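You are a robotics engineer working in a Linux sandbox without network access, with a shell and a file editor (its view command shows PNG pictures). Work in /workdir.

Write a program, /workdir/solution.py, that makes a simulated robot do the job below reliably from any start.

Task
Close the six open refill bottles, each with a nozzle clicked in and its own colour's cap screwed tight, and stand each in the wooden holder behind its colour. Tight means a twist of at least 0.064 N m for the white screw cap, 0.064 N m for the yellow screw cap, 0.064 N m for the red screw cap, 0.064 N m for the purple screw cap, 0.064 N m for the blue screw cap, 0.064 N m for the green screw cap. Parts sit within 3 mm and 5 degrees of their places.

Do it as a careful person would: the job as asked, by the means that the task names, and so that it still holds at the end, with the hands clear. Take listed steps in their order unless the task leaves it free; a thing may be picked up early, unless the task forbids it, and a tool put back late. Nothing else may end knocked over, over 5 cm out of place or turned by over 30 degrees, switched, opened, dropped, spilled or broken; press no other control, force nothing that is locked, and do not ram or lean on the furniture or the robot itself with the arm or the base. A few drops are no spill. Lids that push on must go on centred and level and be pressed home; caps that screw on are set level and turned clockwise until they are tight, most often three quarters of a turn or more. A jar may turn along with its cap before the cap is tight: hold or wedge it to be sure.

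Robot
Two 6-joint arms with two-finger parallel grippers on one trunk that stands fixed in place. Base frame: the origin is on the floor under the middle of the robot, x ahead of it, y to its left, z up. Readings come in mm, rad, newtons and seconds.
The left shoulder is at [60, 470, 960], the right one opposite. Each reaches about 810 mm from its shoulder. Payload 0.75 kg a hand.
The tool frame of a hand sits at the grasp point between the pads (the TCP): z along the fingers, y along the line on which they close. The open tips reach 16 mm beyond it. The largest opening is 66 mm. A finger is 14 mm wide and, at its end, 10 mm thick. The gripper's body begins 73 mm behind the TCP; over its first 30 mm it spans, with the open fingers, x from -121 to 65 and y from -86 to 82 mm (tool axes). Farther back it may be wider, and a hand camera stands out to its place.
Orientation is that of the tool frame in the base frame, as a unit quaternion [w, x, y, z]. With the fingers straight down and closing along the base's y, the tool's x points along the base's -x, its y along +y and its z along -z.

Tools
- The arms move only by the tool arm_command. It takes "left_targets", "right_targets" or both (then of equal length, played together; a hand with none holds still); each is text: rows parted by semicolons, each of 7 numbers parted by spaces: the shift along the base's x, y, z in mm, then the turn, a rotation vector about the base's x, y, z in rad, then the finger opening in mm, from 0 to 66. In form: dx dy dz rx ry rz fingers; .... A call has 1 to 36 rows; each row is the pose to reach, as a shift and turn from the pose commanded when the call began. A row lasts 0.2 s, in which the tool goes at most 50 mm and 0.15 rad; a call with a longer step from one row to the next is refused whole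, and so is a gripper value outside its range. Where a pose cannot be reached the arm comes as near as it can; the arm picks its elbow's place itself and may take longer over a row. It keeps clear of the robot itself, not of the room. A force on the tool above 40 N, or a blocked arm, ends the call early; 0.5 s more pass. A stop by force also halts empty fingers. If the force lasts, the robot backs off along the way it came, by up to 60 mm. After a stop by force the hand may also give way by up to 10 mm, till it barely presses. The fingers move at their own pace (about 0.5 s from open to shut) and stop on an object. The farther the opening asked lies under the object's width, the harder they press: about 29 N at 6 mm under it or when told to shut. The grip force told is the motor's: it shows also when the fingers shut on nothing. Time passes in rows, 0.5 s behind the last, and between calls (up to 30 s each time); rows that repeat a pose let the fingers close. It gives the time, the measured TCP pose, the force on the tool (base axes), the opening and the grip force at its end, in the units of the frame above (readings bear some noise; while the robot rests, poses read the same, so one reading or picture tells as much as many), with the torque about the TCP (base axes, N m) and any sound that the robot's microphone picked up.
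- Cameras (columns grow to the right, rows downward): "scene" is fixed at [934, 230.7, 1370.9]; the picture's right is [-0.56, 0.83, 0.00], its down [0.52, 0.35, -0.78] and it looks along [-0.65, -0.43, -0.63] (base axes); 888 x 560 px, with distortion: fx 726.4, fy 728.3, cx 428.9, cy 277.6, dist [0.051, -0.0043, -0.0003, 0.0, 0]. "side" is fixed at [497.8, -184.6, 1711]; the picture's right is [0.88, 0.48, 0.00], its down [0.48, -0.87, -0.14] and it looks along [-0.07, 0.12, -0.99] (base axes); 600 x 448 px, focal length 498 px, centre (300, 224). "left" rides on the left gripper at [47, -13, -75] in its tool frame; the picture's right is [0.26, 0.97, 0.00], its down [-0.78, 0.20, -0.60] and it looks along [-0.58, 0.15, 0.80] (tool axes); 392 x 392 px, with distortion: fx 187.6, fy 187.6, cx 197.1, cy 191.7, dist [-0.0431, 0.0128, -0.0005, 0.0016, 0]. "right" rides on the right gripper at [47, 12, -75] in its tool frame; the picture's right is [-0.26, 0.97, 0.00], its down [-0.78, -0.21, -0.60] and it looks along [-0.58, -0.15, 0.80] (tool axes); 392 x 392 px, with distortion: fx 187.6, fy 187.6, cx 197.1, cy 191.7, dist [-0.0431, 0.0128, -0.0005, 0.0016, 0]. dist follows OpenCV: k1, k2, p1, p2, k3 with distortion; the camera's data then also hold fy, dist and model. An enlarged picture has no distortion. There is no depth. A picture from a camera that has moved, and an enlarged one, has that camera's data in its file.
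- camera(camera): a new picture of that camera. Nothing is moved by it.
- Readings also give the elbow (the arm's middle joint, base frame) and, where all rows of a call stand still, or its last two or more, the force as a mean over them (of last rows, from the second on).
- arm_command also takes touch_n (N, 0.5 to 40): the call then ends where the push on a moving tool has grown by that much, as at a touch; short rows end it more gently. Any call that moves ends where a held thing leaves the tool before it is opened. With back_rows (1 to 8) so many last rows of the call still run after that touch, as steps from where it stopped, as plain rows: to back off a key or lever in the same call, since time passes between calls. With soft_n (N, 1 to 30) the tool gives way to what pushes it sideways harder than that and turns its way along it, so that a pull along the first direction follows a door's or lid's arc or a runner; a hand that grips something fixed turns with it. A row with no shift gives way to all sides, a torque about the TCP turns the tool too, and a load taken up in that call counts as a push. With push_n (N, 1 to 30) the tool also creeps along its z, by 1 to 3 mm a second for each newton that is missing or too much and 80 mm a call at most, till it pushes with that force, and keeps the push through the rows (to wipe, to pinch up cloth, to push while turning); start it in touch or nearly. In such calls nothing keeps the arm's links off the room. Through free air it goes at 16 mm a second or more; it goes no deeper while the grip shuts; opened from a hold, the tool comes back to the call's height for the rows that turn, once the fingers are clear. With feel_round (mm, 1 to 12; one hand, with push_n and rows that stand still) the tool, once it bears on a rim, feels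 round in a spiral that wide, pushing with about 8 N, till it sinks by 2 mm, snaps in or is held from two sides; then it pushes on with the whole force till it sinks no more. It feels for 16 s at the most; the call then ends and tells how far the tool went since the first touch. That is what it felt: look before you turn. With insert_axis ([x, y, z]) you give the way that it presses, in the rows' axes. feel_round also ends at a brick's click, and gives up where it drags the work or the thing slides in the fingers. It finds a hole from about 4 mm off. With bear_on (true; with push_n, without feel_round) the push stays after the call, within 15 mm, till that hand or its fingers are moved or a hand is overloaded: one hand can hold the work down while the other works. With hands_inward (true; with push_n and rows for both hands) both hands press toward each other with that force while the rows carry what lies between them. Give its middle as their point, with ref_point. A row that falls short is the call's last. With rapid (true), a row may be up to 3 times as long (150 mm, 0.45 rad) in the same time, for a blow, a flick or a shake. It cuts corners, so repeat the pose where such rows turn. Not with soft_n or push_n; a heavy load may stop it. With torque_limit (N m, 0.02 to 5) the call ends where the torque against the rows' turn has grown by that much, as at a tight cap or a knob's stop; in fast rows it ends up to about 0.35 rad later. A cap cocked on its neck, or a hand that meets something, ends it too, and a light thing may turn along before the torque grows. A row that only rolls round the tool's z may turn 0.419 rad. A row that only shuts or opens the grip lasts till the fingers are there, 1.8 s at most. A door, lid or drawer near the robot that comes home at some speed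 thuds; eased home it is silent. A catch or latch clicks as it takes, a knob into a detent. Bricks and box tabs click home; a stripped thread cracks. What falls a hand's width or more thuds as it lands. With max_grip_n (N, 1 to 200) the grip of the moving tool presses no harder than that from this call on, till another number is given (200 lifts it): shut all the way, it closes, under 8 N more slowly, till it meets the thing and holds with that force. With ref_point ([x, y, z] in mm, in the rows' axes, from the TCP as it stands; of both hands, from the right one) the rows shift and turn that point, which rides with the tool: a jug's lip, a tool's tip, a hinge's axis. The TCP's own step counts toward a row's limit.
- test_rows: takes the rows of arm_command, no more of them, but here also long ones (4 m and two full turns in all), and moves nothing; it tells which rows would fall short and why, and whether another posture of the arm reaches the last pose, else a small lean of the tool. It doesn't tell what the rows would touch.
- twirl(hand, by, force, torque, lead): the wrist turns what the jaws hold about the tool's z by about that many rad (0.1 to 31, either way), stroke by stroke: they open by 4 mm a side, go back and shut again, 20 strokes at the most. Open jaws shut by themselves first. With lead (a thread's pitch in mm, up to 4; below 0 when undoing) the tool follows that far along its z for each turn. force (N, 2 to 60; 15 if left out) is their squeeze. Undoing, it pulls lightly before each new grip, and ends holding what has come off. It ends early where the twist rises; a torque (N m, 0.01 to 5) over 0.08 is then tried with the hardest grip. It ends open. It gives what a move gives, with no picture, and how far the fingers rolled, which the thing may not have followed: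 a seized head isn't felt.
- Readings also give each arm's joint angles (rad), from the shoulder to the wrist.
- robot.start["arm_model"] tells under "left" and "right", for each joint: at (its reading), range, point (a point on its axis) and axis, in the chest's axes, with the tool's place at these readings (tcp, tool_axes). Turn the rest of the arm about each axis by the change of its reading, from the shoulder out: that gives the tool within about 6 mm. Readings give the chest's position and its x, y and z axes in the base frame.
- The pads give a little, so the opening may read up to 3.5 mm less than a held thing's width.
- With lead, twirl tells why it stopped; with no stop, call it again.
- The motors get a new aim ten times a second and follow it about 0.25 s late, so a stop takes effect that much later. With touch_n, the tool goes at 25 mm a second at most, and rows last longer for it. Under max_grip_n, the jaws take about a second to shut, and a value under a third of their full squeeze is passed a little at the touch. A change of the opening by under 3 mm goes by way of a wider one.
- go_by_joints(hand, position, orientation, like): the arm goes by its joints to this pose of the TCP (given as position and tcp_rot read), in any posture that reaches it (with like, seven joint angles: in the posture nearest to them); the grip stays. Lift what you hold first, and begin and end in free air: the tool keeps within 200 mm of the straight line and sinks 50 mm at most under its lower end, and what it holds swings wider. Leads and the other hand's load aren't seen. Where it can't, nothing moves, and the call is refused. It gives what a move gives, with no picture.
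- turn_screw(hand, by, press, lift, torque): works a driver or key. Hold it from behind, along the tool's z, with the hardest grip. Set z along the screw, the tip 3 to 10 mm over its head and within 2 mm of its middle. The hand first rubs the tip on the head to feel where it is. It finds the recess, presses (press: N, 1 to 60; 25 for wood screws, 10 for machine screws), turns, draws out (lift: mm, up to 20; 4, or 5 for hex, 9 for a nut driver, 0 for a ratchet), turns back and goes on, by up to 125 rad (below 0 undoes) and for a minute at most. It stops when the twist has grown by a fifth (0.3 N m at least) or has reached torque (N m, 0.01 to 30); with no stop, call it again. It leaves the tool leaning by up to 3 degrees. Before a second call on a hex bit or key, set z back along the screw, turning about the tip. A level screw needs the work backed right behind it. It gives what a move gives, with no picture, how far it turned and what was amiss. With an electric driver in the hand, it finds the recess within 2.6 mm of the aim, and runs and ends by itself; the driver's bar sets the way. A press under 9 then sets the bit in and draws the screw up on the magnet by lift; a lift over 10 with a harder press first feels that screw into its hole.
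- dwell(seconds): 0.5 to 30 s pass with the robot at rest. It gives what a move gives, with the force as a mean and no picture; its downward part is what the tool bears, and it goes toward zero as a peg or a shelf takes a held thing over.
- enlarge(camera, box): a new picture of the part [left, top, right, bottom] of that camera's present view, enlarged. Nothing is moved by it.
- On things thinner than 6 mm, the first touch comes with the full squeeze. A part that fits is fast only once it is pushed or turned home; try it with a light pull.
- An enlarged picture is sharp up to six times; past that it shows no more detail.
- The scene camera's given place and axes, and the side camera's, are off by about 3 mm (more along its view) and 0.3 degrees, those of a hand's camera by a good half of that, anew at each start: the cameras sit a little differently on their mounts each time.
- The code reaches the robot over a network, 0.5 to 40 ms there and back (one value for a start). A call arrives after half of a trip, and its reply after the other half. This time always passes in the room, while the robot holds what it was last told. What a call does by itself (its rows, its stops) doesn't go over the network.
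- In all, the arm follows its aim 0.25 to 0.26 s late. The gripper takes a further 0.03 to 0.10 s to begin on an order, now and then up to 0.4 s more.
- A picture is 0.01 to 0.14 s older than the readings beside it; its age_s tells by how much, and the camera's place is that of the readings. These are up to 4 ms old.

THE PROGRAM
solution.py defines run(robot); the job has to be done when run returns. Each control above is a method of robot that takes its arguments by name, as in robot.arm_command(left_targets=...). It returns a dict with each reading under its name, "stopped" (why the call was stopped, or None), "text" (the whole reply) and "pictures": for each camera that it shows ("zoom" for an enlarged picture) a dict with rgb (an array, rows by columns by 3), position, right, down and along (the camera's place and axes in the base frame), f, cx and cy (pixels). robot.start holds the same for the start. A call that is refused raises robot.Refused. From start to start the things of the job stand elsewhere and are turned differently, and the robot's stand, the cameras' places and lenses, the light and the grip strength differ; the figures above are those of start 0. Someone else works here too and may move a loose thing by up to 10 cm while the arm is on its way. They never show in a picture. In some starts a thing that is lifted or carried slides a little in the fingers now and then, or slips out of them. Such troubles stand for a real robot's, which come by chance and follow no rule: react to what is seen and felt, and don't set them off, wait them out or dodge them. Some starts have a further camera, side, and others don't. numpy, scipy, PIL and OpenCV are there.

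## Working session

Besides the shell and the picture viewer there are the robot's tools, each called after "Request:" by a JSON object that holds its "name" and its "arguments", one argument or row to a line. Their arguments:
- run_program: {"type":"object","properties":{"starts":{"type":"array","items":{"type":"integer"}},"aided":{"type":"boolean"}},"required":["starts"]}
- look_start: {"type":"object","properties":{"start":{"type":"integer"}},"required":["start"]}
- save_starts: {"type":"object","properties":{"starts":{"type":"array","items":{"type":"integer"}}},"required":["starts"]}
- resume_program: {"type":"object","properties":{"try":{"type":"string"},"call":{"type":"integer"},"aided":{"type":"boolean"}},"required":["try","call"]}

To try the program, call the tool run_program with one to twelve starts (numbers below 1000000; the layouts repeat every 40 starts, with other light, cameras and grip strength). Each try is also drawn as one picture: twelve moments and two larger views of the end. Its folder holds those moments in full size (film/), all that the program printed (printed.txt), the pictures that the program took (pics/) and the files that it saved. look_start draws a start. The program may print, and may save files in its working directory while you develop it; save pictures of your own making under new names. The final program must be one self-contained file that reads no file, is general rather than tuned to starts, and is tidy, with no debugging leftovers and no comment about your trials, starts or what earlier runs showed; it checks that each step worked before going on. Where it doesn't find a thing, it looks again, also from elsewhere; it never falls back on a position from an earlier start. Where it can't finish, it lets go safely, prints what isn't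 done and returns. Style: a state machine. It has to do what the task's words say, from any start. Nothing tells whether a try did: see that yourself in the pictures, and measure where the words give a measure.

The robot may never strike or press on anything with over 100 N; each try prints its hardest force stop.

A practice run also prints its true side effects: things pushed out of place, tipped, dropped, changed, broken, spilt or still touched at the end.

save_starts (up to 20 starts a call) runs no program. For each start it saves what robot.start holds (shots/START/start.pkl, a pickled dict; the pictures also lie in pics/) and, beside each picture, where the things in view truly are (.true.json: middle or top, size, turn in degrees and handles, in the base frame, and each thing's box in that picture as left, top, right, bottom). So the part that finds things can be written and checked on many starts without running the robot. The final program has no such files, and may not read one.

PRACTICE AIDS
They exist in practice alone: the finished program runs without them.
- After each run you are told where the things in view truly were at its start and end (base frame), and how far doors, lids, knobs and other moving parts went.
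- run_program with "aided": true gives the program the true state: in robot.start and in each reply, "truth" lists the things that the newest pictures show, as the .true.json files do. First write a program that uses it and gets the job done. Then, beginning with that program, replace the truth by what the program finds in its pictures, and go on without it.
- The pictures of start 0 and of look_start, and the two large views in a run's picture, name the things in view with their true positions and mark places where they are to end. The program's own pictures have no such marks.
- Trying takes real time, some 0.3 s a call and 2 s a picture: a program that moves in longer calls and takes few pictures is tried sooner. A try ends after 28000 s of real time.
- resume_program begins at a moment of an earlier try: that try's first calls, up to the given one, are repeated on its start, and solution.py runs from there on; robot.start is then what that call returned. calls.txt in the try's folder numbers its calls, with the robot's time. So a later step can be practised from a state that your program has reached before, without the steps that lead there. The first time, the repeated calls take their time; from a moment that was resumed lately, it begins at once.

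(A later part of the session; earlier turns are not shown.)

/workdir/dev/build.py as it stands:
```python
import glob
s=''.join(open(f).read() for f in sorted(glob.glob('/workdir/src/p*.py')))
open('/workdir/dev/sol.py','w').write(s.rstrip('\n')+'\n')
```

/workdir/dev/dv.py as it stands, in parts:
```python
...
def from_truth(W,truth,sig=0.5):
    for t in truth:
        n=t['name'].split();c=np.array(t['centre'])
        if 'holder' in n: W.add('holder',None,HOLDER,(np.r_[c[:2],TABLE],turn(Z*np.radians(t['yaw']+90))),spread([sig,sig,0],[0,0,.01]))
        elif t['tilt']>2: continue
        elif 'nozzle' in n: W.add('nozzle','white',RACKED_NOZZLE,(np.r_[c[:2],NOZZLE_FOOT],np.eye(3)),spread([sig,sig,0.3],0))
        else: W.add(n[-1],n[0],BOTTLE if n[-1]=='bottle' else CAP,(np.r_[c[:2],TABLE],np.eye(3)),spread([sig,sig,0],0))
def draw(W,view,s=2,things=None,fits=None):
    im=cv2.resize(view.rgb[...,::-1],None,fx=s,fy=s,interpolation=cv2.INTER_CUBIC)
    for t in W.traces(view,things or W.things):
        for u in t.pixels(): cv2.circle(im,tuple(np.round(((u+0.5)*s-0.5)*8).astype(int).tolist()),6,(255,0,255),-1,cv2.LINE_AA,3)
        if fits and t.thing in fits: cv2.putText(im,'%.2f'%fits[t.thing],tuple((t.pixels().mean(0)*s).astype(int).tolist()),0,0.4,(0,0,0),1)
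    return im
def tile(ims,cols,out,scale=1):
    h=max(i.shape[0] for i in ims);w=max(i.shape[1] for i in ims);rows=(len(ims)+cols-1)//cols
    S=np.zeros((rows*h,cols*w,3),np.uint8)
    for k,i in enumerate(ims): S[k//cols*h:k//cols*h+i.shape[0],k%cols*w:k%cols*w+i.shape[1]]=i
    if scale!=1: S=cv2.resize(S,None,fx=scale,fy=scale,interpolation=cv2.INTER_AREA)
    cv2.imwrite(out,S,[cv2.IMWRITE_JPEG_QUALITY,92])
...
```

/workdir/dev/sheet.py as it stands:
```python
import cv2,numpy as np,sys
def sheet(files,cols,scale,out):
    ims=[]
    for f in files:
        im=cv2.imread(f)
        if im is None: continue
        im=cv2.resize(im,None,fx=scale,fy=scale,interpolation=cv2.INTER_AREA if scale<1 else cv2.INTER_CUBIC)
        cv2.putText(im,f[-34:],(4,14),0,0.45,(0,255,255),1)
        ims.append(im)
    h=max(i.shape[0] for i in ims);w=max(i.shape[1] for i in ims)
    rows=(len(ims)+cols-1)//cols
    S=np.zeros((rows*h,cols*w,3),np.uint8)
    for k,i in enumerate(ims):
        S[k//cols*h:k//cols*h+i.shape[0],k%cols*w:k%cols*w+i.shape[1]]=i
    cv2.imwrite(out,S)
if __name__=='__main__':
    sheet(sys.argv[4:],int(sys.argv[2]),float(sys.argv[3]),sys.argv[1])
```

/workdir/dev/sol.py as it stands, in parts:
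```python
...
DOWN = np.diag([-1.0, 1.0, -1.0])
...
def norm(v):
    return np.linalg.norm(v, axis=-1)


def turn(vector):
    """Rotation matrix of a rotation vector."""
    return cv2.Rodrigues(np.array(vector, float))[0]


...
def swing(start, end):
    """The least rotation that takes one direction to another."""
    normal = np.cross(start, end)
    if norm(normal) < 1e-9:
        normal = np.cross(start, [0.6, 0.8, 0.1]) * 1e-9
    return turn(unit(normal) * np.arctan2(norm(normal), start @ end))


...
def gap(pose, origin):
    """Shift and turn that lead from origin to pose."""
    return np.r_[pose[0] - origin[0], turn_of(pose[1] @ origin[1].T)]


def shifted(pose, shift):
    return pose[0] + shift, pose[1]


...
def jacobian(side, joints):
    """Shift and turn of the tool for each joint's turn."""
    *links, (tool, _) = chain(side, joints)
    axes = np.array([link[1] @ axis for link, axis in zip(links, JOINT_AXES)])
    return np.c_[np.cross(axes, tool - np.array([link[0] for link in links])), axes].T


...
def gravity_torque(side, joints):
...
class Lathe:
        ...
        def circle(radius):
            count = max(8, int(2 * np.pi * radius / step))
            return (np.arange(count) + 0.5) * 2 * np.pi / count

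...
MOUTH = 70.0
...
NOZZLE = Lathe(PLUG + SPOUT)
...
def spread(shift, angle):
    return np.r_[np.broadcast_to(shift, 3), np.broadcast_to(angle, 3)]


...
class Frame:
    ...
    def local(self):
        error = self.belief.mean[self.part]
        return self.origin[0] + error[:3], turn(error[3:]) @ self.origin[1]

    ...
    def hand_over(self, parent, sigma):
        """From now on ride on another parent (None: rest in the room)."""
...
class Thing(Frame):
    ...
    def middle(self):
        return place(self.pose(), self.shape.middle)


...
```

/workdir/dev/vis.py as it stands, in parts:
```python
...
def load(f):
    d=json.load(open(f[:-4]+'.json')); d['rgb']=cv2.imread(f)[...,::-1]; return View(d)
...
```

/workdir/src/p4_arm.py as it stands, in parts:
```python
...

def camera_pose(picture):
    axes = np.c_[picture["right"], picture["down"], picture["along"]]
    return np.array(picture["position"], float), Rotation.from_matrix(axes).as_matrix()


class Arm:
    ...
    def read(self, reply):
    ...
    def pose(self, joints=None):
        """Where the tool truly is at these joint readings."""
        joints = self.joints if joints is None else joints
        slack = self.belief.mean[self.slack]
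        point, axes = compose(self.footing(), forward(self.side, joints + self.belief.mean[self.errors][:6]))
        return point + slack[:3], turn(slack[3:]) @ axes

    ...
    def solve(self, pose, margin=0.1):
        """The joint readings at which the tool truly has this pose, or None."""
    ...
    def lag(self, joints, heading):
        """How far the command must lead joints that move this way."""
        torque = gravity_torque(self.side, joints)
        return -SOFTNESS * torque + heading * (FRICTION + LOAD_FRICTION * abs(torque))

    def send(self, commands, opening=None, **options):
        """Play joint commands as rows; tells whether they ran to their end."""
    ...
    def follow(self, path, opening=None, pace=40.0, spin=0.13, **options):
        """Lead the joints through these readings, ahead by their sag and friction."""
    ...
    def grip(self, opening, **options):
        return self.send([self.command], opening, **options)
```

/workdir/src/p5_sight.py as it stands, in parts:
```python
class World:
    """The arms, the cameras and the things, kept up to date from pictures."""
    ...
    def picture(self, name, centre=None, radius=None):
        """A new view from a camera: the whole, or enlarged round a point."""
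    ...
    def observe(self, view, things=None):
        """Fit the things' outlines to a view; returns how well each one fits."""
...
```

```bash
cd /workdir; head -8 runs/008_start0/calls.txt | cut -c1-200; cd src; python3 - <<'EOF'
s=open('p4_arm.py').read()
s=s.rstrip('\n')+'''

    def line(self, pose):
        """Joint readings along the straight way to a pose."""
        start = self.pose()
        way = gap(pose, start)
        count = int(max(norm(way[:3]) / 30, norm(way[3:]) / 0.11)) + 1
        path = [self.solve((start[0] + way[:3] * part, turn(way[3:] * part) @ start[1]), 0.0)
                for part in np.linspace(0, 1, count + 1)[1:]]
        if any(joints is None for joints in path):
            raise Trouble(f"the {self.side} arm cannot reach that far")
        return path

    def glide(self, pose, **options):
        return self.follow(self.line(pose), **options)

    def settle(self, pose, tolerance, tries=5):
        """Glide to a pose and correct until the tool is within the tolerance."""
        for _ in range(tries):
            if not self.glide(pose):
                return False
            miss = gap(self.pose(), pose)
            if norm(miss[:3] * [1, 1, 0.6]) < tolerance and norm(miss[3:]) < 0.015:
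                break
        return True


'''
s=s.replace('''def camera_pose(''','''class Trouble(Exception):
    """A step did not work out."""


def camera_pose(''')
open('p4_arm.py','w').write(s)
EOF
cd ../dev; python3 build.py; cat >> dv.py <<'EOF'
class Log:
    """Wraps the robot; keeps every call and reply."""
    def __init__(s,robot,n=0): s._r=robot; s.start=robot.start; s.Refused=robot.Refused; s.calls=[('start',{},robot.start)]; s.n=n; s.last=robot.start
    def __getattr__(s,n):
        f=getattr(s._r,n)
        def g(**kw):
            r=f(**kw); s.calls.append((n,kw,r)); s.n+=1
            if 'clock' in r: s.last=r
            return r
        return g
    def note(s,**kw): s.calls.append(('note',kw,{}))
    def save(s): pickle.dump(s.calls,open('log.pkl','wb'))
class _P(pickle.Pickler):
    def persistent_id(s,o):
        if isinstance(o,Log): return 'robot'
        if isinstance(o,(Lathe,Rack)):
            import sol
            for k,v in vars(sol).items():
                if v is o: return k
class _U(pickle.Unpickler):
    def persistent_load(s,i):
        import sol
        return s.robot if i=='robot' else getattr(sol,i)
def checkpoint(robot,obj,name):
    _P(open(f'ck_{name}.pkl','wb')).dump((robot.n,obj)); print('CK',name,'call',robot.n)
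def restore(robot,run,name):
    u=_U(open(f'/workdir/runs/{run}/ck_{name}.pkl','rb')); u.robot=robot; robot.n,obj=u.load(); return obj
def upright(az,tilt=0,roll=0): return turn(Z*az)@turn(-Y*tilt)@DOWN@turn(Z*roll)
def extra(r): return [l for l in r['text'].split('\n') if not l.startswith(('left_','right_','clock','chest')) and 'allow' not in l]
def show(A,tag,ref=None):
    p=A.pose(); g=gap(p,ref) if ref else None
    print(tag,'t',A.robot.last['clock'],'p',p[0] if g is None else (g[:3],np.degrees(g[3:])),'lag',((A.command-A.joints-A.lag(A.joints,0))*1000).round(0),'f',A.force,'m',A.moment,'w',A.width,A.squeeze,A.stopped or '',extra(A.robot.last) or '')
def harness(main):
    def run(robot):
        robot=Log(robot)
        try: main(robot)
        finally: robot.save()
    return run
def find(W,kind,colour=None,near=None):
    c=[t for t in W.things if t.kind==kind and colour in (None,t.colour)]
    return min(c,key=lambda t:norm(t.pose()[0][:2]-near)) if near is not None else c[0]
def snap(W,cam,thing=None,rad=45,things=None,name=None,centre=None):
    v=W.picture(cam) if thing is None else W.picture(cam,thing.middle() if centre is None else centre,rad); f=W.observe(v,things)
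    if name: cv2.imwrite(name+'.jpg',draw(W,v,2,fits=f))
    return f
EOF
cat > ../solution.py <<'EOF'
import sys; sys.path.insert(0,'/workdir/dev')
from dv import *
@harness
def run(robot):
    W=World(robot); from_truth(W,robot.start['truth'],2)
    for n in ('scene','side'): W.observe(W.lenses[n])
    A=W.arms['right']
    for p,tilt,roll in (([450,-200,950],0.3,0),([480,-250,910],0,1.3),([470,-280,910],0,-1.3),([480,-300,900],0.6,0),([470,-330,890],0,2.4),([500,-330,890],0,0)):
        az=np.arctan2(p[1]+470,p[0]-60); T=(np.array(p,float),upright(az,tilt,roll))
        A.follow([A.solve(T)]); show(A,'survey',T); snap(W,'right')
    N=find(W,'nozzle',near=[553,-342]); p=N.pose()[0]; az=np.arctan2(p[1]+470,p[0]-60)
    R=upright(0); 
    def at(z): return (N.pose()[0]*[1,1,0]+Z*z-R[:,0]*3.0,R)
    A.follow([A.solve(at(840))],opening=30); show(A,'hover',at(840)); snap(W,'right'); print(snap(W,'right',N,40,name='a'))
    checkpoint(robot,W,'hover')
    for z in (810,800,800,800,790,790,780,780,780):
        A.glide(at(z)); show(A,z,at(z))
        if z==800: snap(W,'right',N,30,name='b')
    snap(W,'right',N,25,name='c');snap(W,'scene',N,40,name='d')
    checkpoint(robot,W,'pregrasp')
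    A.grip(0); show(A,'shut',at(780))
    N.hand_over(A,spread(1,0.03)); N.shape=NOZZLE
    snap(W,'right',N,25,name='e');snap(W,'scene',N,40,name='f')
    T=shifted(A.pose(),Z*25); A.glide(T); show(A,'lift',T)
    T=shifted(A.pose(),Z*70); A.glide(T); show(A,'lift',T)
    snap(W,'right',N,25,name='g');snap(W,'scene',N,30,name='h'); print(N.local())
    checkpoint(robot,W,'held')
EOF
```

```text
1 1.8 s go_by_joints
2 3.3 s go_by_joints
3 5.9 s arm_command
4 6.6 s arm_command
5 6.6 s camera
6 7.6 s arm_command
7 7.6 s camera
8 8.5 s arm_command
```

Request:
{"name": "run_program", "arguments": {
  "starts": [0],
  "aided": true
}}

```text
start 0: the program ran to its end; ended at 40 s after 36 calls; force stops 0; side effects: rb red nozzle is still touched; picture: runs/009_start0/film.png
truly, at the start (base frame, mm): wooden bottle holder middle [582.0, -60.0, 762.0], turned -92.0 degrees; white refill bottle middle [497.0, -163.0, 785.0], turned -93.0 degrees; yellow refill bottle middle [502.0, 71.0, 785.0], turned -84.0 degrees; red refill bottle middle [476.0, -318.0, 785.0], turned 101.0 degrees; purple refill bottle middle [496.0, -60.0, 785.0], turned -61.0 degrees; blue refill bottle middle [498.0, -242.0, 785.0], turned -79.0 degrees; green refill bottle middle [513.0, -115.0, 785.0], turned -66.0 degrees; dropper nozzle middle [553.0, -274.0, 770.0], turned -90.0 degrees; white screw cap middle [409.0, -42.0, 770.0], turned -102.0 degrees; dropper nozzle middle [553.0, -308.0, 770.0], turned -90.0 degrees; yellow screw cap middle [451.0, -249.0, 770.0], turned -81.0 degrees; dropper nozzle middle [553.0, -342.0, 770.0], turned -90.0 degrees; red screw cap middle [497.0, 5.0, 770.0], turned -166.0 degrees; dropper nozzle middle [587.0, -274.0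, 770.0], turned -90.0 degrees; purple screw cap middle [401.0, -325.0, 770.0], turned -96.0 degrees; dropper nozzle middle [587.0, -308.0, 770.0], turned -90.0 degrees
truly, at the end (base frame, mm): wooden bottle holder middle [582.0, -60.0, 762.0], turned -92.0 degrees; white refill bottle middle [497.0, -163.0, 785.0], turned -93.0 degrees; yellow refill bottle middle [502.0, 71.0, 785.0], turned -84.0 degrees; red refill bottle middle [476.0, -318.0, 785.0], turned 101.0 degrees; purple refill bottle middle [496.0, -60.0, 785.0], turned -61.0 degrees; blue refill bottle middle [498.0, -242.0, 785.0], turned -79.0 degrees; green refill bottle middle [513.0, -115.0, 785.0], turned -66.0 degrees; dropper nozzle middle [553.0, -274.0, 770.0], turned -91.0 degrees; white screw cap middle [409.0, -42.0, 770.0], turned -102.0 degrees; dropper nozzle middle [552.0, -308.0, 770.0], turned -91.0 degrees; yellow screw cap middle [451.0, -249.0, 770.0], turned -81.0 degrees; dropper nozzle middle [552.0, -342.0, 867.0], turned -90.0 degrees; red screw cap middle [497.0, 5.0, 770.0], turned -166.0 degrees; dropper nozzle middle [586.0, -274.0, 770.0], turned -91.0 degrees; purple screw cap middle [401.0, -325.0, 770.0], turned -96.0 degrees; dropper nozzle middle [586.0, -308.0, 770.0], turned -91.0 degrees
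0.43, -0.2 , -0.47])) lag [ -2.  12.  -8.   1.   6. -10.] f [-3.9 -1.5 -0.5] m [ 0.02 -0.07 -0.02] w 66.0 0.1  
hover t 27.7 p (array([0.08, 1.63, 0.97]), array([0.3 , 0.19, 0.11])) lag [-3. 13. -4.  2. -0.  1.] f [-3.4 -1.2  0.6] m [-0.02 -0.04  0.05] w 30.0 0.1  
{<sol.Thing object at 0x7faf3fb1da50>: np.float64(0.7433628318584071), <sol.Thing object at 0x7faf401aa5d0>: np.float64(0.7217391304347827)}
CK hover call 15
810 t 29.1 p (array([-1.85, -1.12, -1.64]), array([-0.14, -0.08,  0.25])) lag [-2. 15.  5. -4. -2.  4.] f [0.1 0.4 0.9] m [0.   0.13 0.03] w 30.0 0.1  
800 t 29.8 p (array([2.53, 0.01, 1.9 ]), array([-0.04, -0.37, -0.19])) lag [-2. 14. -5.  6. -4.  0.] f [-3.3 -0.6 -0.4] m [-0.03  0.03 -0.04] w 30.0 0.2  
800 t 30.7 p (array([-1.78,  0.36, -1.53]), array([ 0.05,  0.39, -0.19])) lag [ -3. -17.  12.   5.  -6.  -9.] f [ 4.6  1.6 -1.2] m [-0.03  0.06  0.01] w 30.0 0.1  
800 t 31.6 p (array([ 1.38, -0.03,  0.78]), array([-0.13, -0.24,  0.02])) lag [ -4. -18.  -2.   2.  -6. -12.] f [ 0.4 -0.1 -2.9] m [-0.02 -0.09  0.02] w 30.0 0.1  
790 t 32.5 p (array([-2.28,  0.12, -1.29]), array([0.03, 0.34, 0.07])) lag [-5. 13. 12.  7. -6. -9.] f [0.4 0.  0.5] m [-0.04  0.05 -0.02] w 30.0 0.2  
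790 t 33.2 p (array([-0.58, -0.37, -1.25]), array([-0.01,  0.3 ,  0.04])) lag [-4. 10. -4. -1. -0.  0.] f [-3.8 -1.1 -0.7] m [ 0.01 -0.08 -0.05] w 30.0 0.0  
780 t 33.9 p (array([ 1.15, -0.13, -0.1 ]), array([ 0.07, -0.15,  0.05])) lag [ 2.  8. 18. -2. -9.  2.] f [0.6 0.8 1. ] m [-0.01  0.05  0.01] w 30.0 0.0  
780 t 34.6 p (array([-1.48, -0.9 , -1.03]), array([-0.35,  0.47, -0.04])) lag [  1. -25.  19.   3.  -9.  -1.] f [ 4.4  0.9 -2.2] m [ 0.    0.11 -0.02] w 30.0 0.0  
780 t 35.4 p (array([1.03, 1.47, 0.85]), array([ 0.41, -0.49,  0.13])) lag [ -4. -21.  15.   5.  -7.  -4.] f [ 5.5  0.2 -1.4] m [-0.03  0.08  0.02] w 30.0 0.1  
CK pregrasp call 29
shut t 36.9 p (array([1.24, 0.95, 1.53]), array([ 0.49, -0.48,  0.04])) lag [ -2. -20.  15.   2.  -8.  -2.] f [0.8 0.  0.6] m [ 0.02 -0.08  0.  ] w 10.5 28.7  
lift t 38.2 p (array([ 1.85, -0.02,  0.23]), array([ 0.08, -0.14, -0.01])) lag [ -2. -24.   4.   2.  -1.  -1.] f [ 1.   0.1 -2. ] m [ 0.02 -0.02  0.02] w 10.5 29.1  
lift t 39.4 p (array([-2.75, -0.97,  1.07]), array([-0.  , -0.02,  0.05])) lag [ -1. -11. -15.   2.   6.   0.] f [ 0.3 -0.5 -1.8] m [ 0.03 -0.07  0.01] w 10.5 29.1  
(array([ 4.74, -1.27, 26.14]), array([[-1.  , -0.  ,  0.02],
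       [ 0.  ,  1.  ,  0.02],
       [-0.02,  0.02, -1.  ]]))
CK held call 36
```

```bash
cd /workdir/runs/009_start0; head -8 printed.txt | cut -c1-220; python3 ../../dev/sheet.py ../../view/a.jpg 3 0.62 a.jpg b.jpg c.jpg e.jpg g.jpg; python3 ../../dev/sheet.py ../../view/b.jpg 3 0.33 d.jpg f.jpg h.jpg
```

```text
survey t 3.3 p (array([-1.13, -0.33, -1.71]), array([-0.12,  0.37, -0.05])) lag [-3. 12.  8.  1. -8. -4.] f [0.  0.4 0.3] m [-0.05  0.02  0.04] w 66.0 0.1  
survey t 7.2 p (array([2.59, 0.79, 0.16]), array([ 0.21,  0.04, -0.07])) lag [-1.  8. -2. -1.  0.  4.] f [-3.8 -1.1  0. ] m [-0.01 -0.08  0.02] w 66.0 0.1  
survey t 12.4 p (array([-1.47, -1.48, -1.18]), array([-0.33, -0.71,  0.38])) lag [ -4. -15.   2.   2.   5.  -3.] f [ 3.3  1.8 -0.3] m [-0.02  0.01  0.02] w 66.0 0.1  
survey t 16.2 p (array([ 1.74,  2.46, -0.84]), array([ 0.18,  0.99, -0.3 ])) lag [ -4. -18.  13.   1. -12.   4.] f [ 2.4  0.5 -1. ] m [-0.01  0.05  0.03] w 66.0 0.0  
survey t 21.4 p (array([ 1.54, -0.47,  1.04]), array([ 0.15, -0.54,  0.2 ])) lag [ -2.  13. -10.  -4.   8.   7.] f [-3.5 -1.5  0.2] m [-0.01 -0.08  0.  ] w 66.0 0.1  
survey t 26.0 p (array([-0.35, -0.09,  0.03]), array([-0.43, -0.2 , -0.47])) lag [ -2.  12.  -8.   1.   6. -10.] f [-3.9 -1.5 -0.5] m [ 0.02 -0.07 -0.02] w 66.0 0.1  
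hover t 27.7 p (array([0.08, 1.63, 0.97]), array([0.3 , 0.19, 0.11])) lag [-3. 13. -4.  2. -0.  1.] f [-3.4 -1.2  0.6] m [-0.02 -0.04  0.05] w 30.0 0.1  
{<sol.Thing object at 0x7faf3fb1da50>: np.float64(0.7433628318584071), <sol.Thing object at 0x7faf401aa5d0>: np.float64(0.7217391304347827)}
```

View /workdir/view/a.jpg

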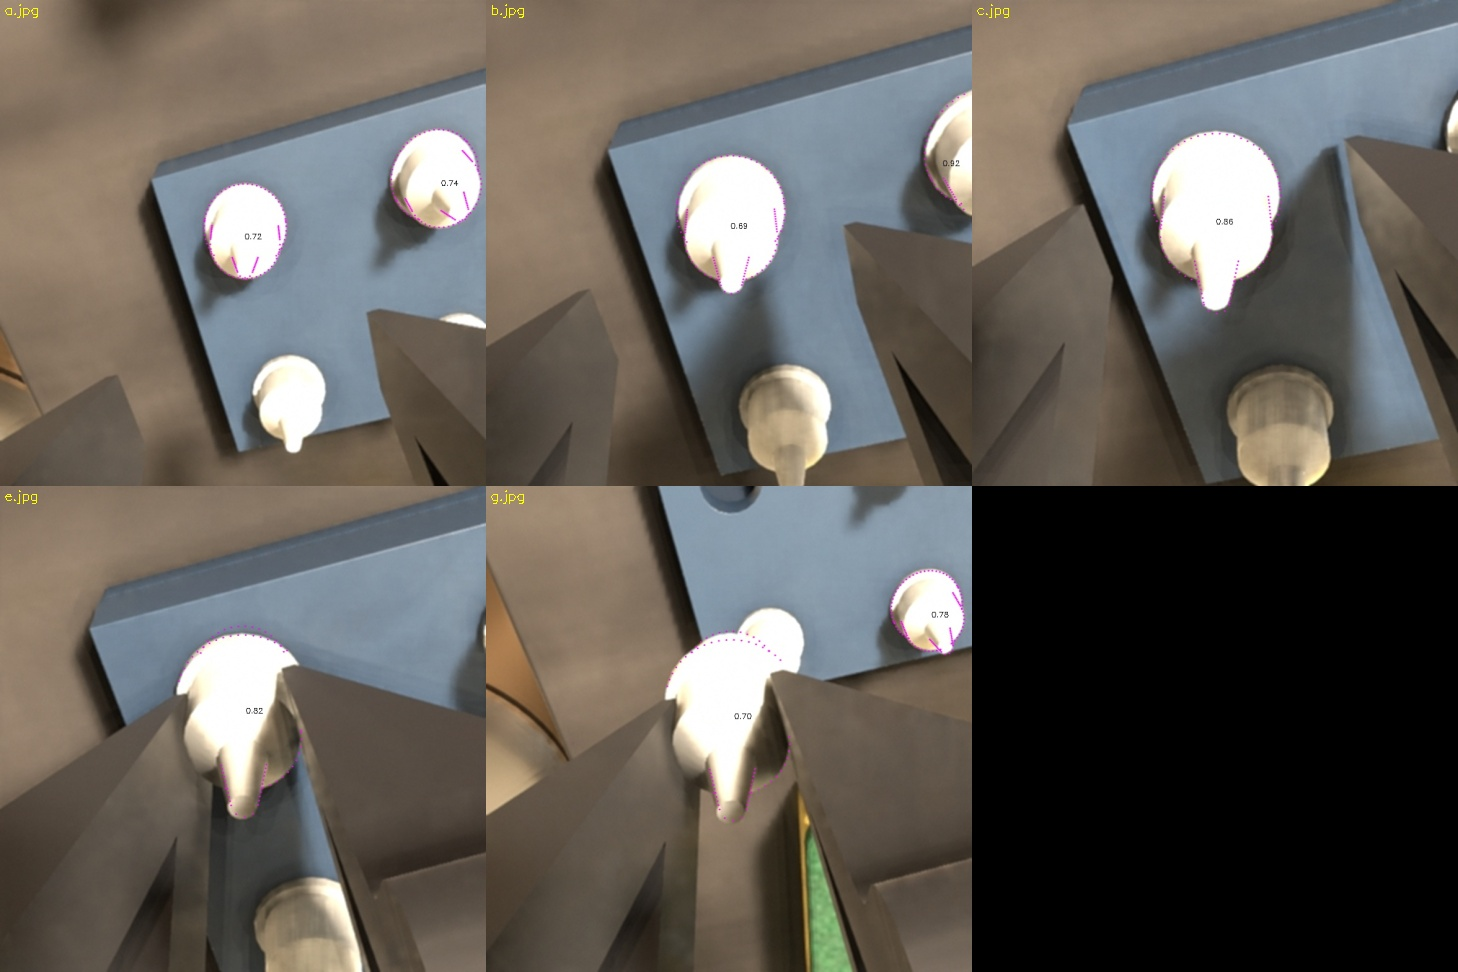

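View /workdir/view/b.jpg

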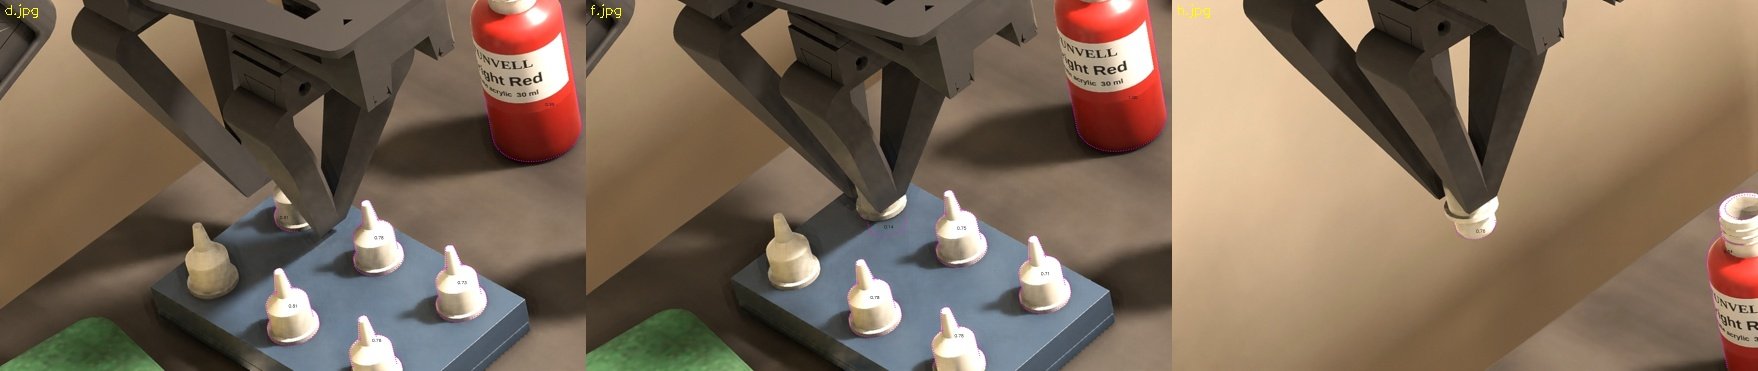

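```bash
cd /workdir; cat > solution.py <<'EOF'
import sys; sys.path.insert(0,'/workdir/dev')
from dv import *
@harness
def run(robot):
    W=restore(robot,'009_start0','held'); A=W.arms['right']; D=[]
    A.glide(shifted(A.pose(),Z*20))
    def step(d,rows=1):
        c=[A.command+d*(i+1)/rows for i in range(rows)]; A.send(c); D.append(np.r_[A.command,A.joints,A.force,A.moment])
    u=np.array([1,2.5,2,1.5,1.5,1.5])*1e-3
    for s,n in ((1,16),(-1,22),(1,22)):
        for i in range(n): step(s*u)
    for k in (3,6,12):
        for s in (-1,1):
            for i in range(max(3,24//k)): step(s*u*k)
    for s in (-1,1):
        for i in range(4): step(s*u*6,4)
    for i in range(3): step(u*0)
    np.save('D.npy',D)
EOF
```

```text
(no output)
```

Request:
{"name": "resume_program", "arguments": {
  "try": "009_start0",
  "call": 36,
  "aided": true
}}

```text
start 0: the program ran to its end; ended at 120 s after 102 calls; force stops 0; side effects: rb red nozzle is still touched; picture: runs/010_start0/film.png
truly, at the start (base frame, mm): wooden bottle holder middle [582.0, -60.0, 762.0], turned -92.0 degrees; white refill bottle middle [497.0, -163.0, 785.0], turned -93.0 degrees; yellow refill bottle middle [502.0, 71.0, 785.0], turned -84.0 degrees; red refill bottle middle [476.0, -318.0, 785.0], turned 101.0 degrees; purple refill bottle middle [496.0, -60.0, 785.0], turned -61.0 degrees; blue refill bottle middle [498.0, -242.0, 785.0], turned -79.0 degrees; green refill bottle middle [513.0, -115.0, 785.0], turned -66.0 degrees; dropper nozzle middle [553.0, -274.0, 770.0], turned -90.0 degrees; white screw cap middle [409.0, -42.0, 770.0], turned -102.0 degrees; dropper nozzle middle [553.0, -308.0, 770.0], turned -90.0 degrees; yellow screw cap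 middle [451.0, -249.0, 770.0], turned -81.0 degrees; dropper nozzle middle [553.0, -342.0, 770.0], turned -90.0 degrees; red screw cap middle [497.0, 5.0, 770.0], turned -166.0 degrees; dropper nozzle middle [587.0, -274.0, 770.0], turned -90.0 degrees; purple screw cap middle [401.0, -325.0, 770.0], turned -96.0 degrees; dropper nozzle middle [587.0, -308.0, 770.0], turned -90.0 degrees
truly, at the end (base frame, mm): wooden bottle holder middle [582.0, -60.0, 762.0], turned -92.0 degrees; white refill bottle middle [497.0, -163.0, 785.0], turned -93.0 degrees; yellow refill bottle middle [502.0, 71.0, 785.0], turned -84.0 degrees; red refill bottle middle [476.0, -318.0, 785.0], turned 101.0 degrees; purple refill bottle middle [496.0, -60.0, 785.0], turned -61.0 degrees; blue refill bottle middle [498.0, -242.0, 785.0], turned -79.0 degrees; green refill bottle middle [513.0, -115.0, 785.0], turned -66.0 degrees; dropper nozzle middle [552.0, -275.0, 770.0], turned -90.0 degrees; white screw cap middle [409.0, -42.0, 770.0], turned -102.0 degrees; dropper nozzle middle [552.0, -309.0, 770.0], turned -91.0 degrees; yellow screw cap middle [451.0, -249.0, 770.0], turned -81.0 degrees; dropper nozzle middle [538.0, -333.0, 874.0], turned -91.0 degrees; red screw cap middle [497.0, 5.0, 770.0], turned -166.0 degrees; dropper nozzle middle [586.0, -275.0, 770.0], turned -90.0 degrees; purple screw cap middle [401.0, -325.0, 770.0], turned -96.0 degrees; dropper nozzle middle [586.0, -309.0, 770.0], turned -91.0 degrees
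```

```bash
cd /workdir/dev; cat > plot.py <<'EOF'
import numpy as np,cv2
def plot(series,w=600,h=260,title=''):
    im=np.full((h,w,3),255,np.uint8); xs=np.concatenate([s[0] for s in series]); ys=np.concatenate([s[1] for s in series])
    x0,x1,y0,y1=xs.min(),xs.max()+1e-9,ys.min(),ys.max()+1e-9
    f=lambda x,y:(int(45+(x-x0)/(x1-x0)*(w-55)),int(h-20-(y-y0)/(y1-y0)*(h-40)))
    for t in np.linspace(y0,y1,5): cv2.line(im,f(x0,t),f(x1,t),(225,225,225)); cv2.putText(im,'%.3g'%t,(1,f(x0,t)[1]),0,0.38,(0,0,0))
    for t in np.linspace(x0,x1,6): cv2.putText(im,'%.3g'%t,(f(t,y0)[0]-12,h-4),0,0.38,(0,0,0))
    for s,c in zip(series,[(200,0,0),(0,0,220),(0,150,0),(0,150,200),(150,0,150),(0,0,0)]*5):
        P=[f(x,y) for x,y in zip(s[0],s[1])]
        if len(s)<3:
            for a,b in zip(P,P[1:]): cv2.line(im,a,b,c,1,cv2.LINE_AA)
        for a in P: cv2.circle(im,a,2,c,-1)
    cv2.putText(im,title,(50,13),0,0.45,(0,0,0)); return im
EOF
python3 - <<'EOF'
from dv import *; from plot import plot
D=np.load('../runs/010_start0/D.npy'); n=np.arange(len(D)); ims=[]
for j in range(6):
    c=(D[:,j]-D[0,j])*1000;q=(D[:,6+j]-D[0,j])*1000
    ims.append(plot([(n,c),(n,q)],700,230,f'joint {j} cmd blue, q red')); ims.append(plot([(n,c-q)],700,230,'lag'))
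tile(ims,2,'../view/a.jpg'); print(gravity_torque('right',D[0,6:12]))
EOF
```

```text
[ 0.    9.48  4.    0.01  0.03 -0.  ]
```

View /workdir/view/a.jpg

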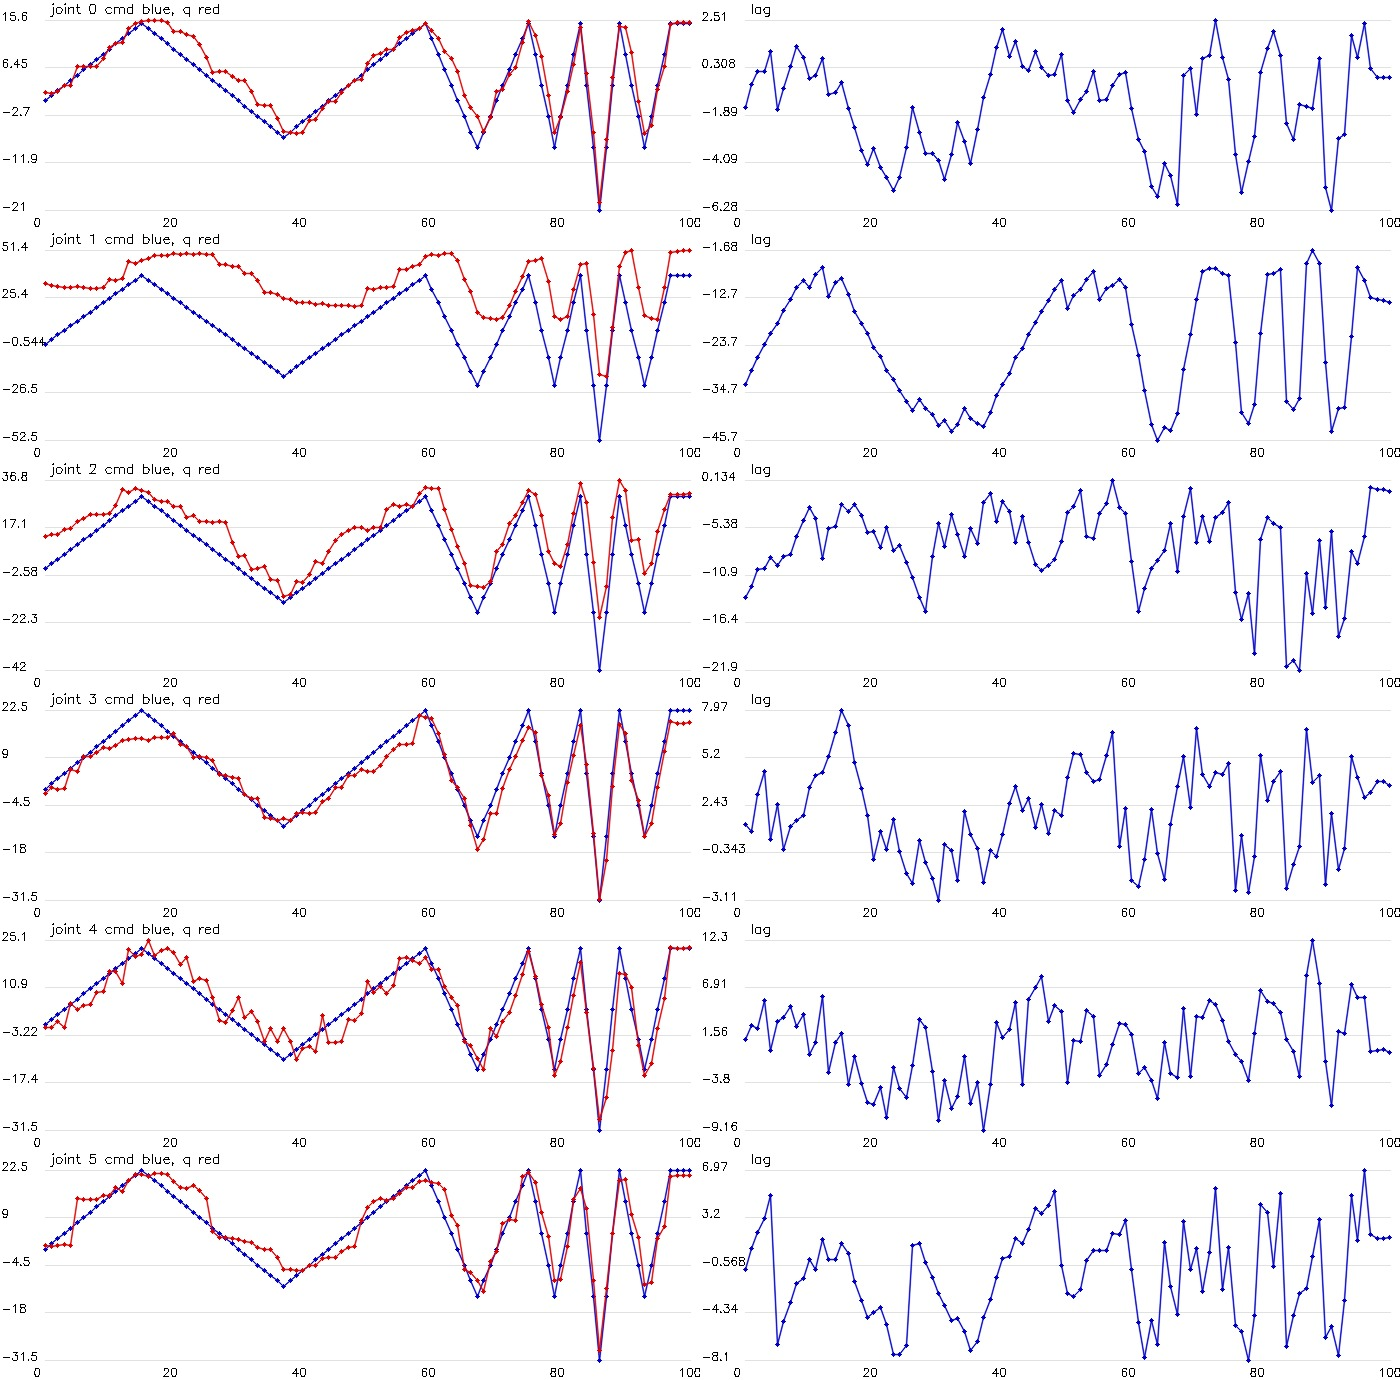

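```bash
cd /workdir/dev; python3 - <<'EOF'
from dv import *; from plot import plot
C=pickle.load(open('../runs/010_start0/log.pkl','rb'))
D=np.load('../runs/010_start0/D.npy'); n=np.arange(len(D)); ims=[]
for i in list(range(24,44))+list(range(97,101)):
    r=C[i+2][2]; print(i,r['right_position'],r['right_tcp_rot'],np.delete(r['right_joint angles'],2).tolist(),r['right_elbow'],r['chest position'],((D[i,6:12]-D[i-1,6:12])*1000).round(1))
d=np.diff(D[:60,6:12]-D[:60,:6],axis=0)*1000
print(np.corrcoef(d.T)); print(d.std(0))
EOF
```

```text
24 [549.7, -339.3, 891.7] [-0.049, 0.009, 0.999, -0.002] [0.253, 0.672, 1.124, 0.021, 1.44, 0.267] [287.1, -412.7, 1158.2] [0.1, -0.2, 959.9] [-1.6  0.1 -2.6  0.4  0.9 -1.5]
25 [550.1, -340.5, 891.7] [-0.048, 0.009, 0.999, -0.002] [0.25, 0.672, 1.124, 0.021, 1.44, 0.265] [287.1, -412.7, 1158.2] [0.1, -0.2, 959.9] [-2.4 -0.1 -0.  -0.2 -0.5 -2.2]
26 [551.6, -341.8, 891.9] [-0.045, 0.006, 0.999, -0.002] [0.248, 0.672, 1.124, 0.021, 1.435, 0.255] [285.0, -413.2, 1155.7] [0.1, -0.2, 959.9] [-2.8 -0.4 -0.3 -0.9 -5.1 -9.4]
27 [553.3, -342.1, 894.3] [-0.039, 0.005, 0.999, -0.002] [0.248, 0.667, 1.124, 0.016, 1.428, 0.253] [285.7, -411.7, 1158.0] [0.1, -0.2, 959.9] [ 0.1 -5.1  0.3 -4.  -6.7 -1.7]
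28 [553.5, -342.1, 894.5] [-0.038, 0.005, 0.999, -0.002] [0.248, 0.667, 1.124, 0.016, 1.428, 0.253] [285.7, -411.7, 1158.0] [0.1, -0.2, 959.9] [-0.  -0.3 -0.3 -0.2 -0.5  0. ]
29 [555.2, -342.3, 897.5] [-0.035, 0.005, 0.999, -0.002] [0.246, 0.665, 1.115, 0.016, 1.431, 0.253] [285.7, -411.7, 1158.0] [0.1, -0.2, 959.9] [-1.  -1.3 -8.4 -0.6  3.4 -0.3]
30 [556.1, -342.5, 899.2] [-0.035, 0.005, 0.999, -0.002] [0.246, 0.665, 1.11, 0.016, 1.435, 0.253] [286.7, -415.8, 1158.1] [0.1, -0.2, 959.9] [-0.7  0.  -5.8 -0.2  4.1 -0.2]
31 [557.5, -343.2, 900.7] [-0.03, 0.004, 1.0, -0.002] [0.246, 0.661, 1.11, 0.01, 1.429, 0.253] [284.2, -415.7, 1159.3] [0.1, -0.2, 959.9] [-0.1 -3.5  0.7 -4.7 -6.  -0.6]
32 [559.0, -344.1, 902.4] [-0.028, 0.006, 1.0, -0.003] [0.243, 0.661, 1.105, 0.009, 1.431, 0.251] [284.9, -412.5, 1160.3] [0.1, -0.2, 959.9] [-2.1 -0.1 -5.8 -1.1  1.7 -0.3]
33 [559.9, -345.2, 904.4] [-0.024, 0.006, 1.0, -0.002] [0.241, 0.658, 1.105, 0.01, 1.428, 0.25] [285.7, -413.7, 1160.5] [0.1, -0.2, 959.9] [-2.5 -4.1  0.3  0.2 -2.9 -1.6]
34 [561.5, -346.0, 907.3] [-0.018, 0.005, 1.0, -0.002] [0.241, 0.651, 1.105, 0.003, 1.422, 0.25] [284.3, -414.3, 1163.0] [0.1, -0.2, 959.9] [-0.1 -6.1  0.6 -5.5 -6.  -0.5]
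35 [562.1, -345.9, 909.0] [-0.017, 0.005, 1.0, -0.002] [0.241, 0.651, 1.1, 0.003, 1.426, 0.25] [284.3, -414.3, 1163.0] [0.1, -0.2, 959.9] [-0.  -0.3 -5.3 -0.2  3.8  0. ]
36 [563.4, -347.1, 909.7] [-0.015, 0.005, 1.0, -0.002] [0.239, 0.649, 1.1, 0.003, 1.422, 0.248] [282.0, -413.8, 1165.3] [0.1, -0.2, 959.9] [-2.6 -1.3 -0.2 -0.6 -3.9 -2.2]
37 [564.6, -348.0, 912.6] [-0.012, 0.005, 1.0, -0.001] [0.236, 0.648, 1.093, 0.003, 1.426, 0.244] [285.3, -416.1, 1163.4] [0.1, -0.2, 959.9] [-2.5 -1.7 -6.8  0.5  3.8 -3.4]
38 [565.1, -348.0, 912.8] [-0.01, 0.005, 1.0, -0.001] [0.236, 0.648, 1.094, 0.003, 1.422, 0.244] [285.3, -416.1, 1163.4] [0.1, -0.2, 959.9] [-0.1 -0.9  1.  -0.4 -3.7  0. ]
39 [565.0, -347.8, 912.0] [-0.01, 0.005, 1.0, 0.0] [0.236, 0.646, 1.1, 0.005, 1.417, 0.244] [282.2, -413.8, 1163.9] [0.1, -0.2, 959.9] [-0.3 -1.4  5.2  1.9 -5.4 -0.2]
40 [564.4, -347.8, 912.0] [-0.011, 0.005, 1.0, 0.0] [0.236, 0.646, 1.1, 0.005, 1.421, 0.244] [282.2, -413.8, 1163.9] [0.1, -0.2, 959.9] [ 0.2  0.1 -0.3  0.3  3.2  0.1]
41 [563.3, -346.9, 911.2] [-0.013, 0.004, 1.0, -0.001] [0.237, 0.646, 1.103, 0.005, 1.421, 0.246] [281.6, -416.3, 1166.7] [0.1, -0.2, 959.9] [ 2.3 -0.1  3.1 -0.3  0.5  1.3]
42 [562.2, -346.9, 910.1] [-0.015, 0.004, 1.0, -0.001] [0.237, 0.644, 1.108, 0.005, 1.419, 0.246] [281.3, -415.7, 1164.6] [0.1, -0.2, 959.9] [ 0.3 -1.1  5.7  0.5 -1.5  0.1]
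43 [559.9, -345.8, 910.4] [-0.02, 0.004, 1.0, -0.001] [0.241, 0.646, 1.107, 0.009, 1.429, 0.248] [281.3, -415.7, 1164.6] [0.1, -0.2, 959.9] [ 2.1  0.3 -1.   2.9 10.7  1.9]
97 [543.9, -336.7, 888.4] [-0.06, 0.01, 0.998, 0.0] [0.257, 0.674, 1.136, 0.031, 1.45, 0.271] [284.2, -411.6, 1157.8] [0.1, -0.2, 959.9] [ 8.  19.1  6.3  8.7 15.1 14.1]
98 [543.8, -336.6, 888.1] [-0.06, 0.01, 0.998, -0.001] [0.257, 0.674, 1.136, 0.031, 1.45, 0.271] [284.2, -411.6, 1157.8] [0.1, -0.2, 959.9] [ 0.5  0.4  0.2 -0.6 -0.1  0.3]
99 [543.8, -336.6, 888.0] [-0.06, 0.01, 0.998, -0.001] [0.257, 0.674, 1.136, 0.031, 1.45, 0.271] [284.2, -411.6, 1157.8] [0.1, -0.2, 959.9] [ 0.   0.2  0.  -0.  -0.1 -0. ]
100 [543.7, -336.6, 887.7] [-0.061, 0.01, 0.998, -0.001] [0.257, 0.674, 1.136, 0.031, 1.45, 0.271] [284.2, -411.6, 1157.8] [0.1, -0.2, 959.9] [-0.   0.5  0.1  0.2  0.3 -0. ]
[[ 1.    0.34 -0.07 -0.33  0.24  0.6 ]
 [ 0.34  1.   -0.29  0.18  0.56  0.17]
 [-0.07 -0.29  1.   -0.03 -0.67 -0.13]
 [-0.33  0.18 -0.03  1.    0.31 -0.11]
 [ 0.24  0.56 -0.67  0.31  1.    0.13]
 [ 0.6   0.17 -0.13 -0.11  0.13  1.  ]]
[1.01 2.87 2.46 1.85 4.06 2.36]
```

```bash
cd /workdir; sed -i 's/^FRICTION = .*/FRICTION = np.array([2.0, 5.0, 4.0, 2.5, 3.0, 3.0]) * 1e-3/' src/p4_arm.py; python3 dev/build.py; cat >> dev/dv.py <<'EOF'
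def tool_for(A,T,origin,tool_axes):
    """tool pose, near tool_axes, that has the held thing T upright at origin"""
    p,R=T.local(); axes=swing(tool_axes@R[:,2],Z)@tool_axes
    return origin-axes@p,axes
EOF
cat > solution.py <<'EOF'
import sys; sys.path.insert(0,'/workdir/dev')
from dv import *
@harness
def run(robot):
    W=restore(robot,'009_start0','held'); A=W.arms['right']
    N=[t for t in W.things if t.parent][0]; B=find(W,'bottle','red'); R=upright(0)
    at=lambda z:tool_for(A,N,B.pose()[0]+Z*(MOUTH+z),R)
    A.follow([A.solve(at(35))]); snap(W,'right'); snap(W,'right',B,35,name='a',centre=B.pose()[0]+Z*60)
    A.glide(at(12)); snap(W,'right',B,35,name='b',centre=B.pose()[0]+Z*60); snap(W,'scene',B,40,name='c',centre=B.pose()[0]+Z*60)
    for i in range(4):
        A.glide(at(3)); show(A,'3',at(3))
    snap(W,'right',B,30,name='d',centre=B.pose()[0]+Z*60); snap(W,'scene',B,20,name='e',centre=B.pose()[0]+Z*70); show(A,'3',at(3))
    checkpoint(robot,W,'above')
    for z in range(10):
        c=A.command+np.linalg.solve(jacobian('right',A.joints),np.r_[0,0,-2.5,0,0,0]); A.send([c]); show(A,z,at(0))
        W.picture('scene',B.pose()[0]+Z*65,20)
    checkpoint(robot,W,'pushed')
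EOF
```

```text
(no output)
```

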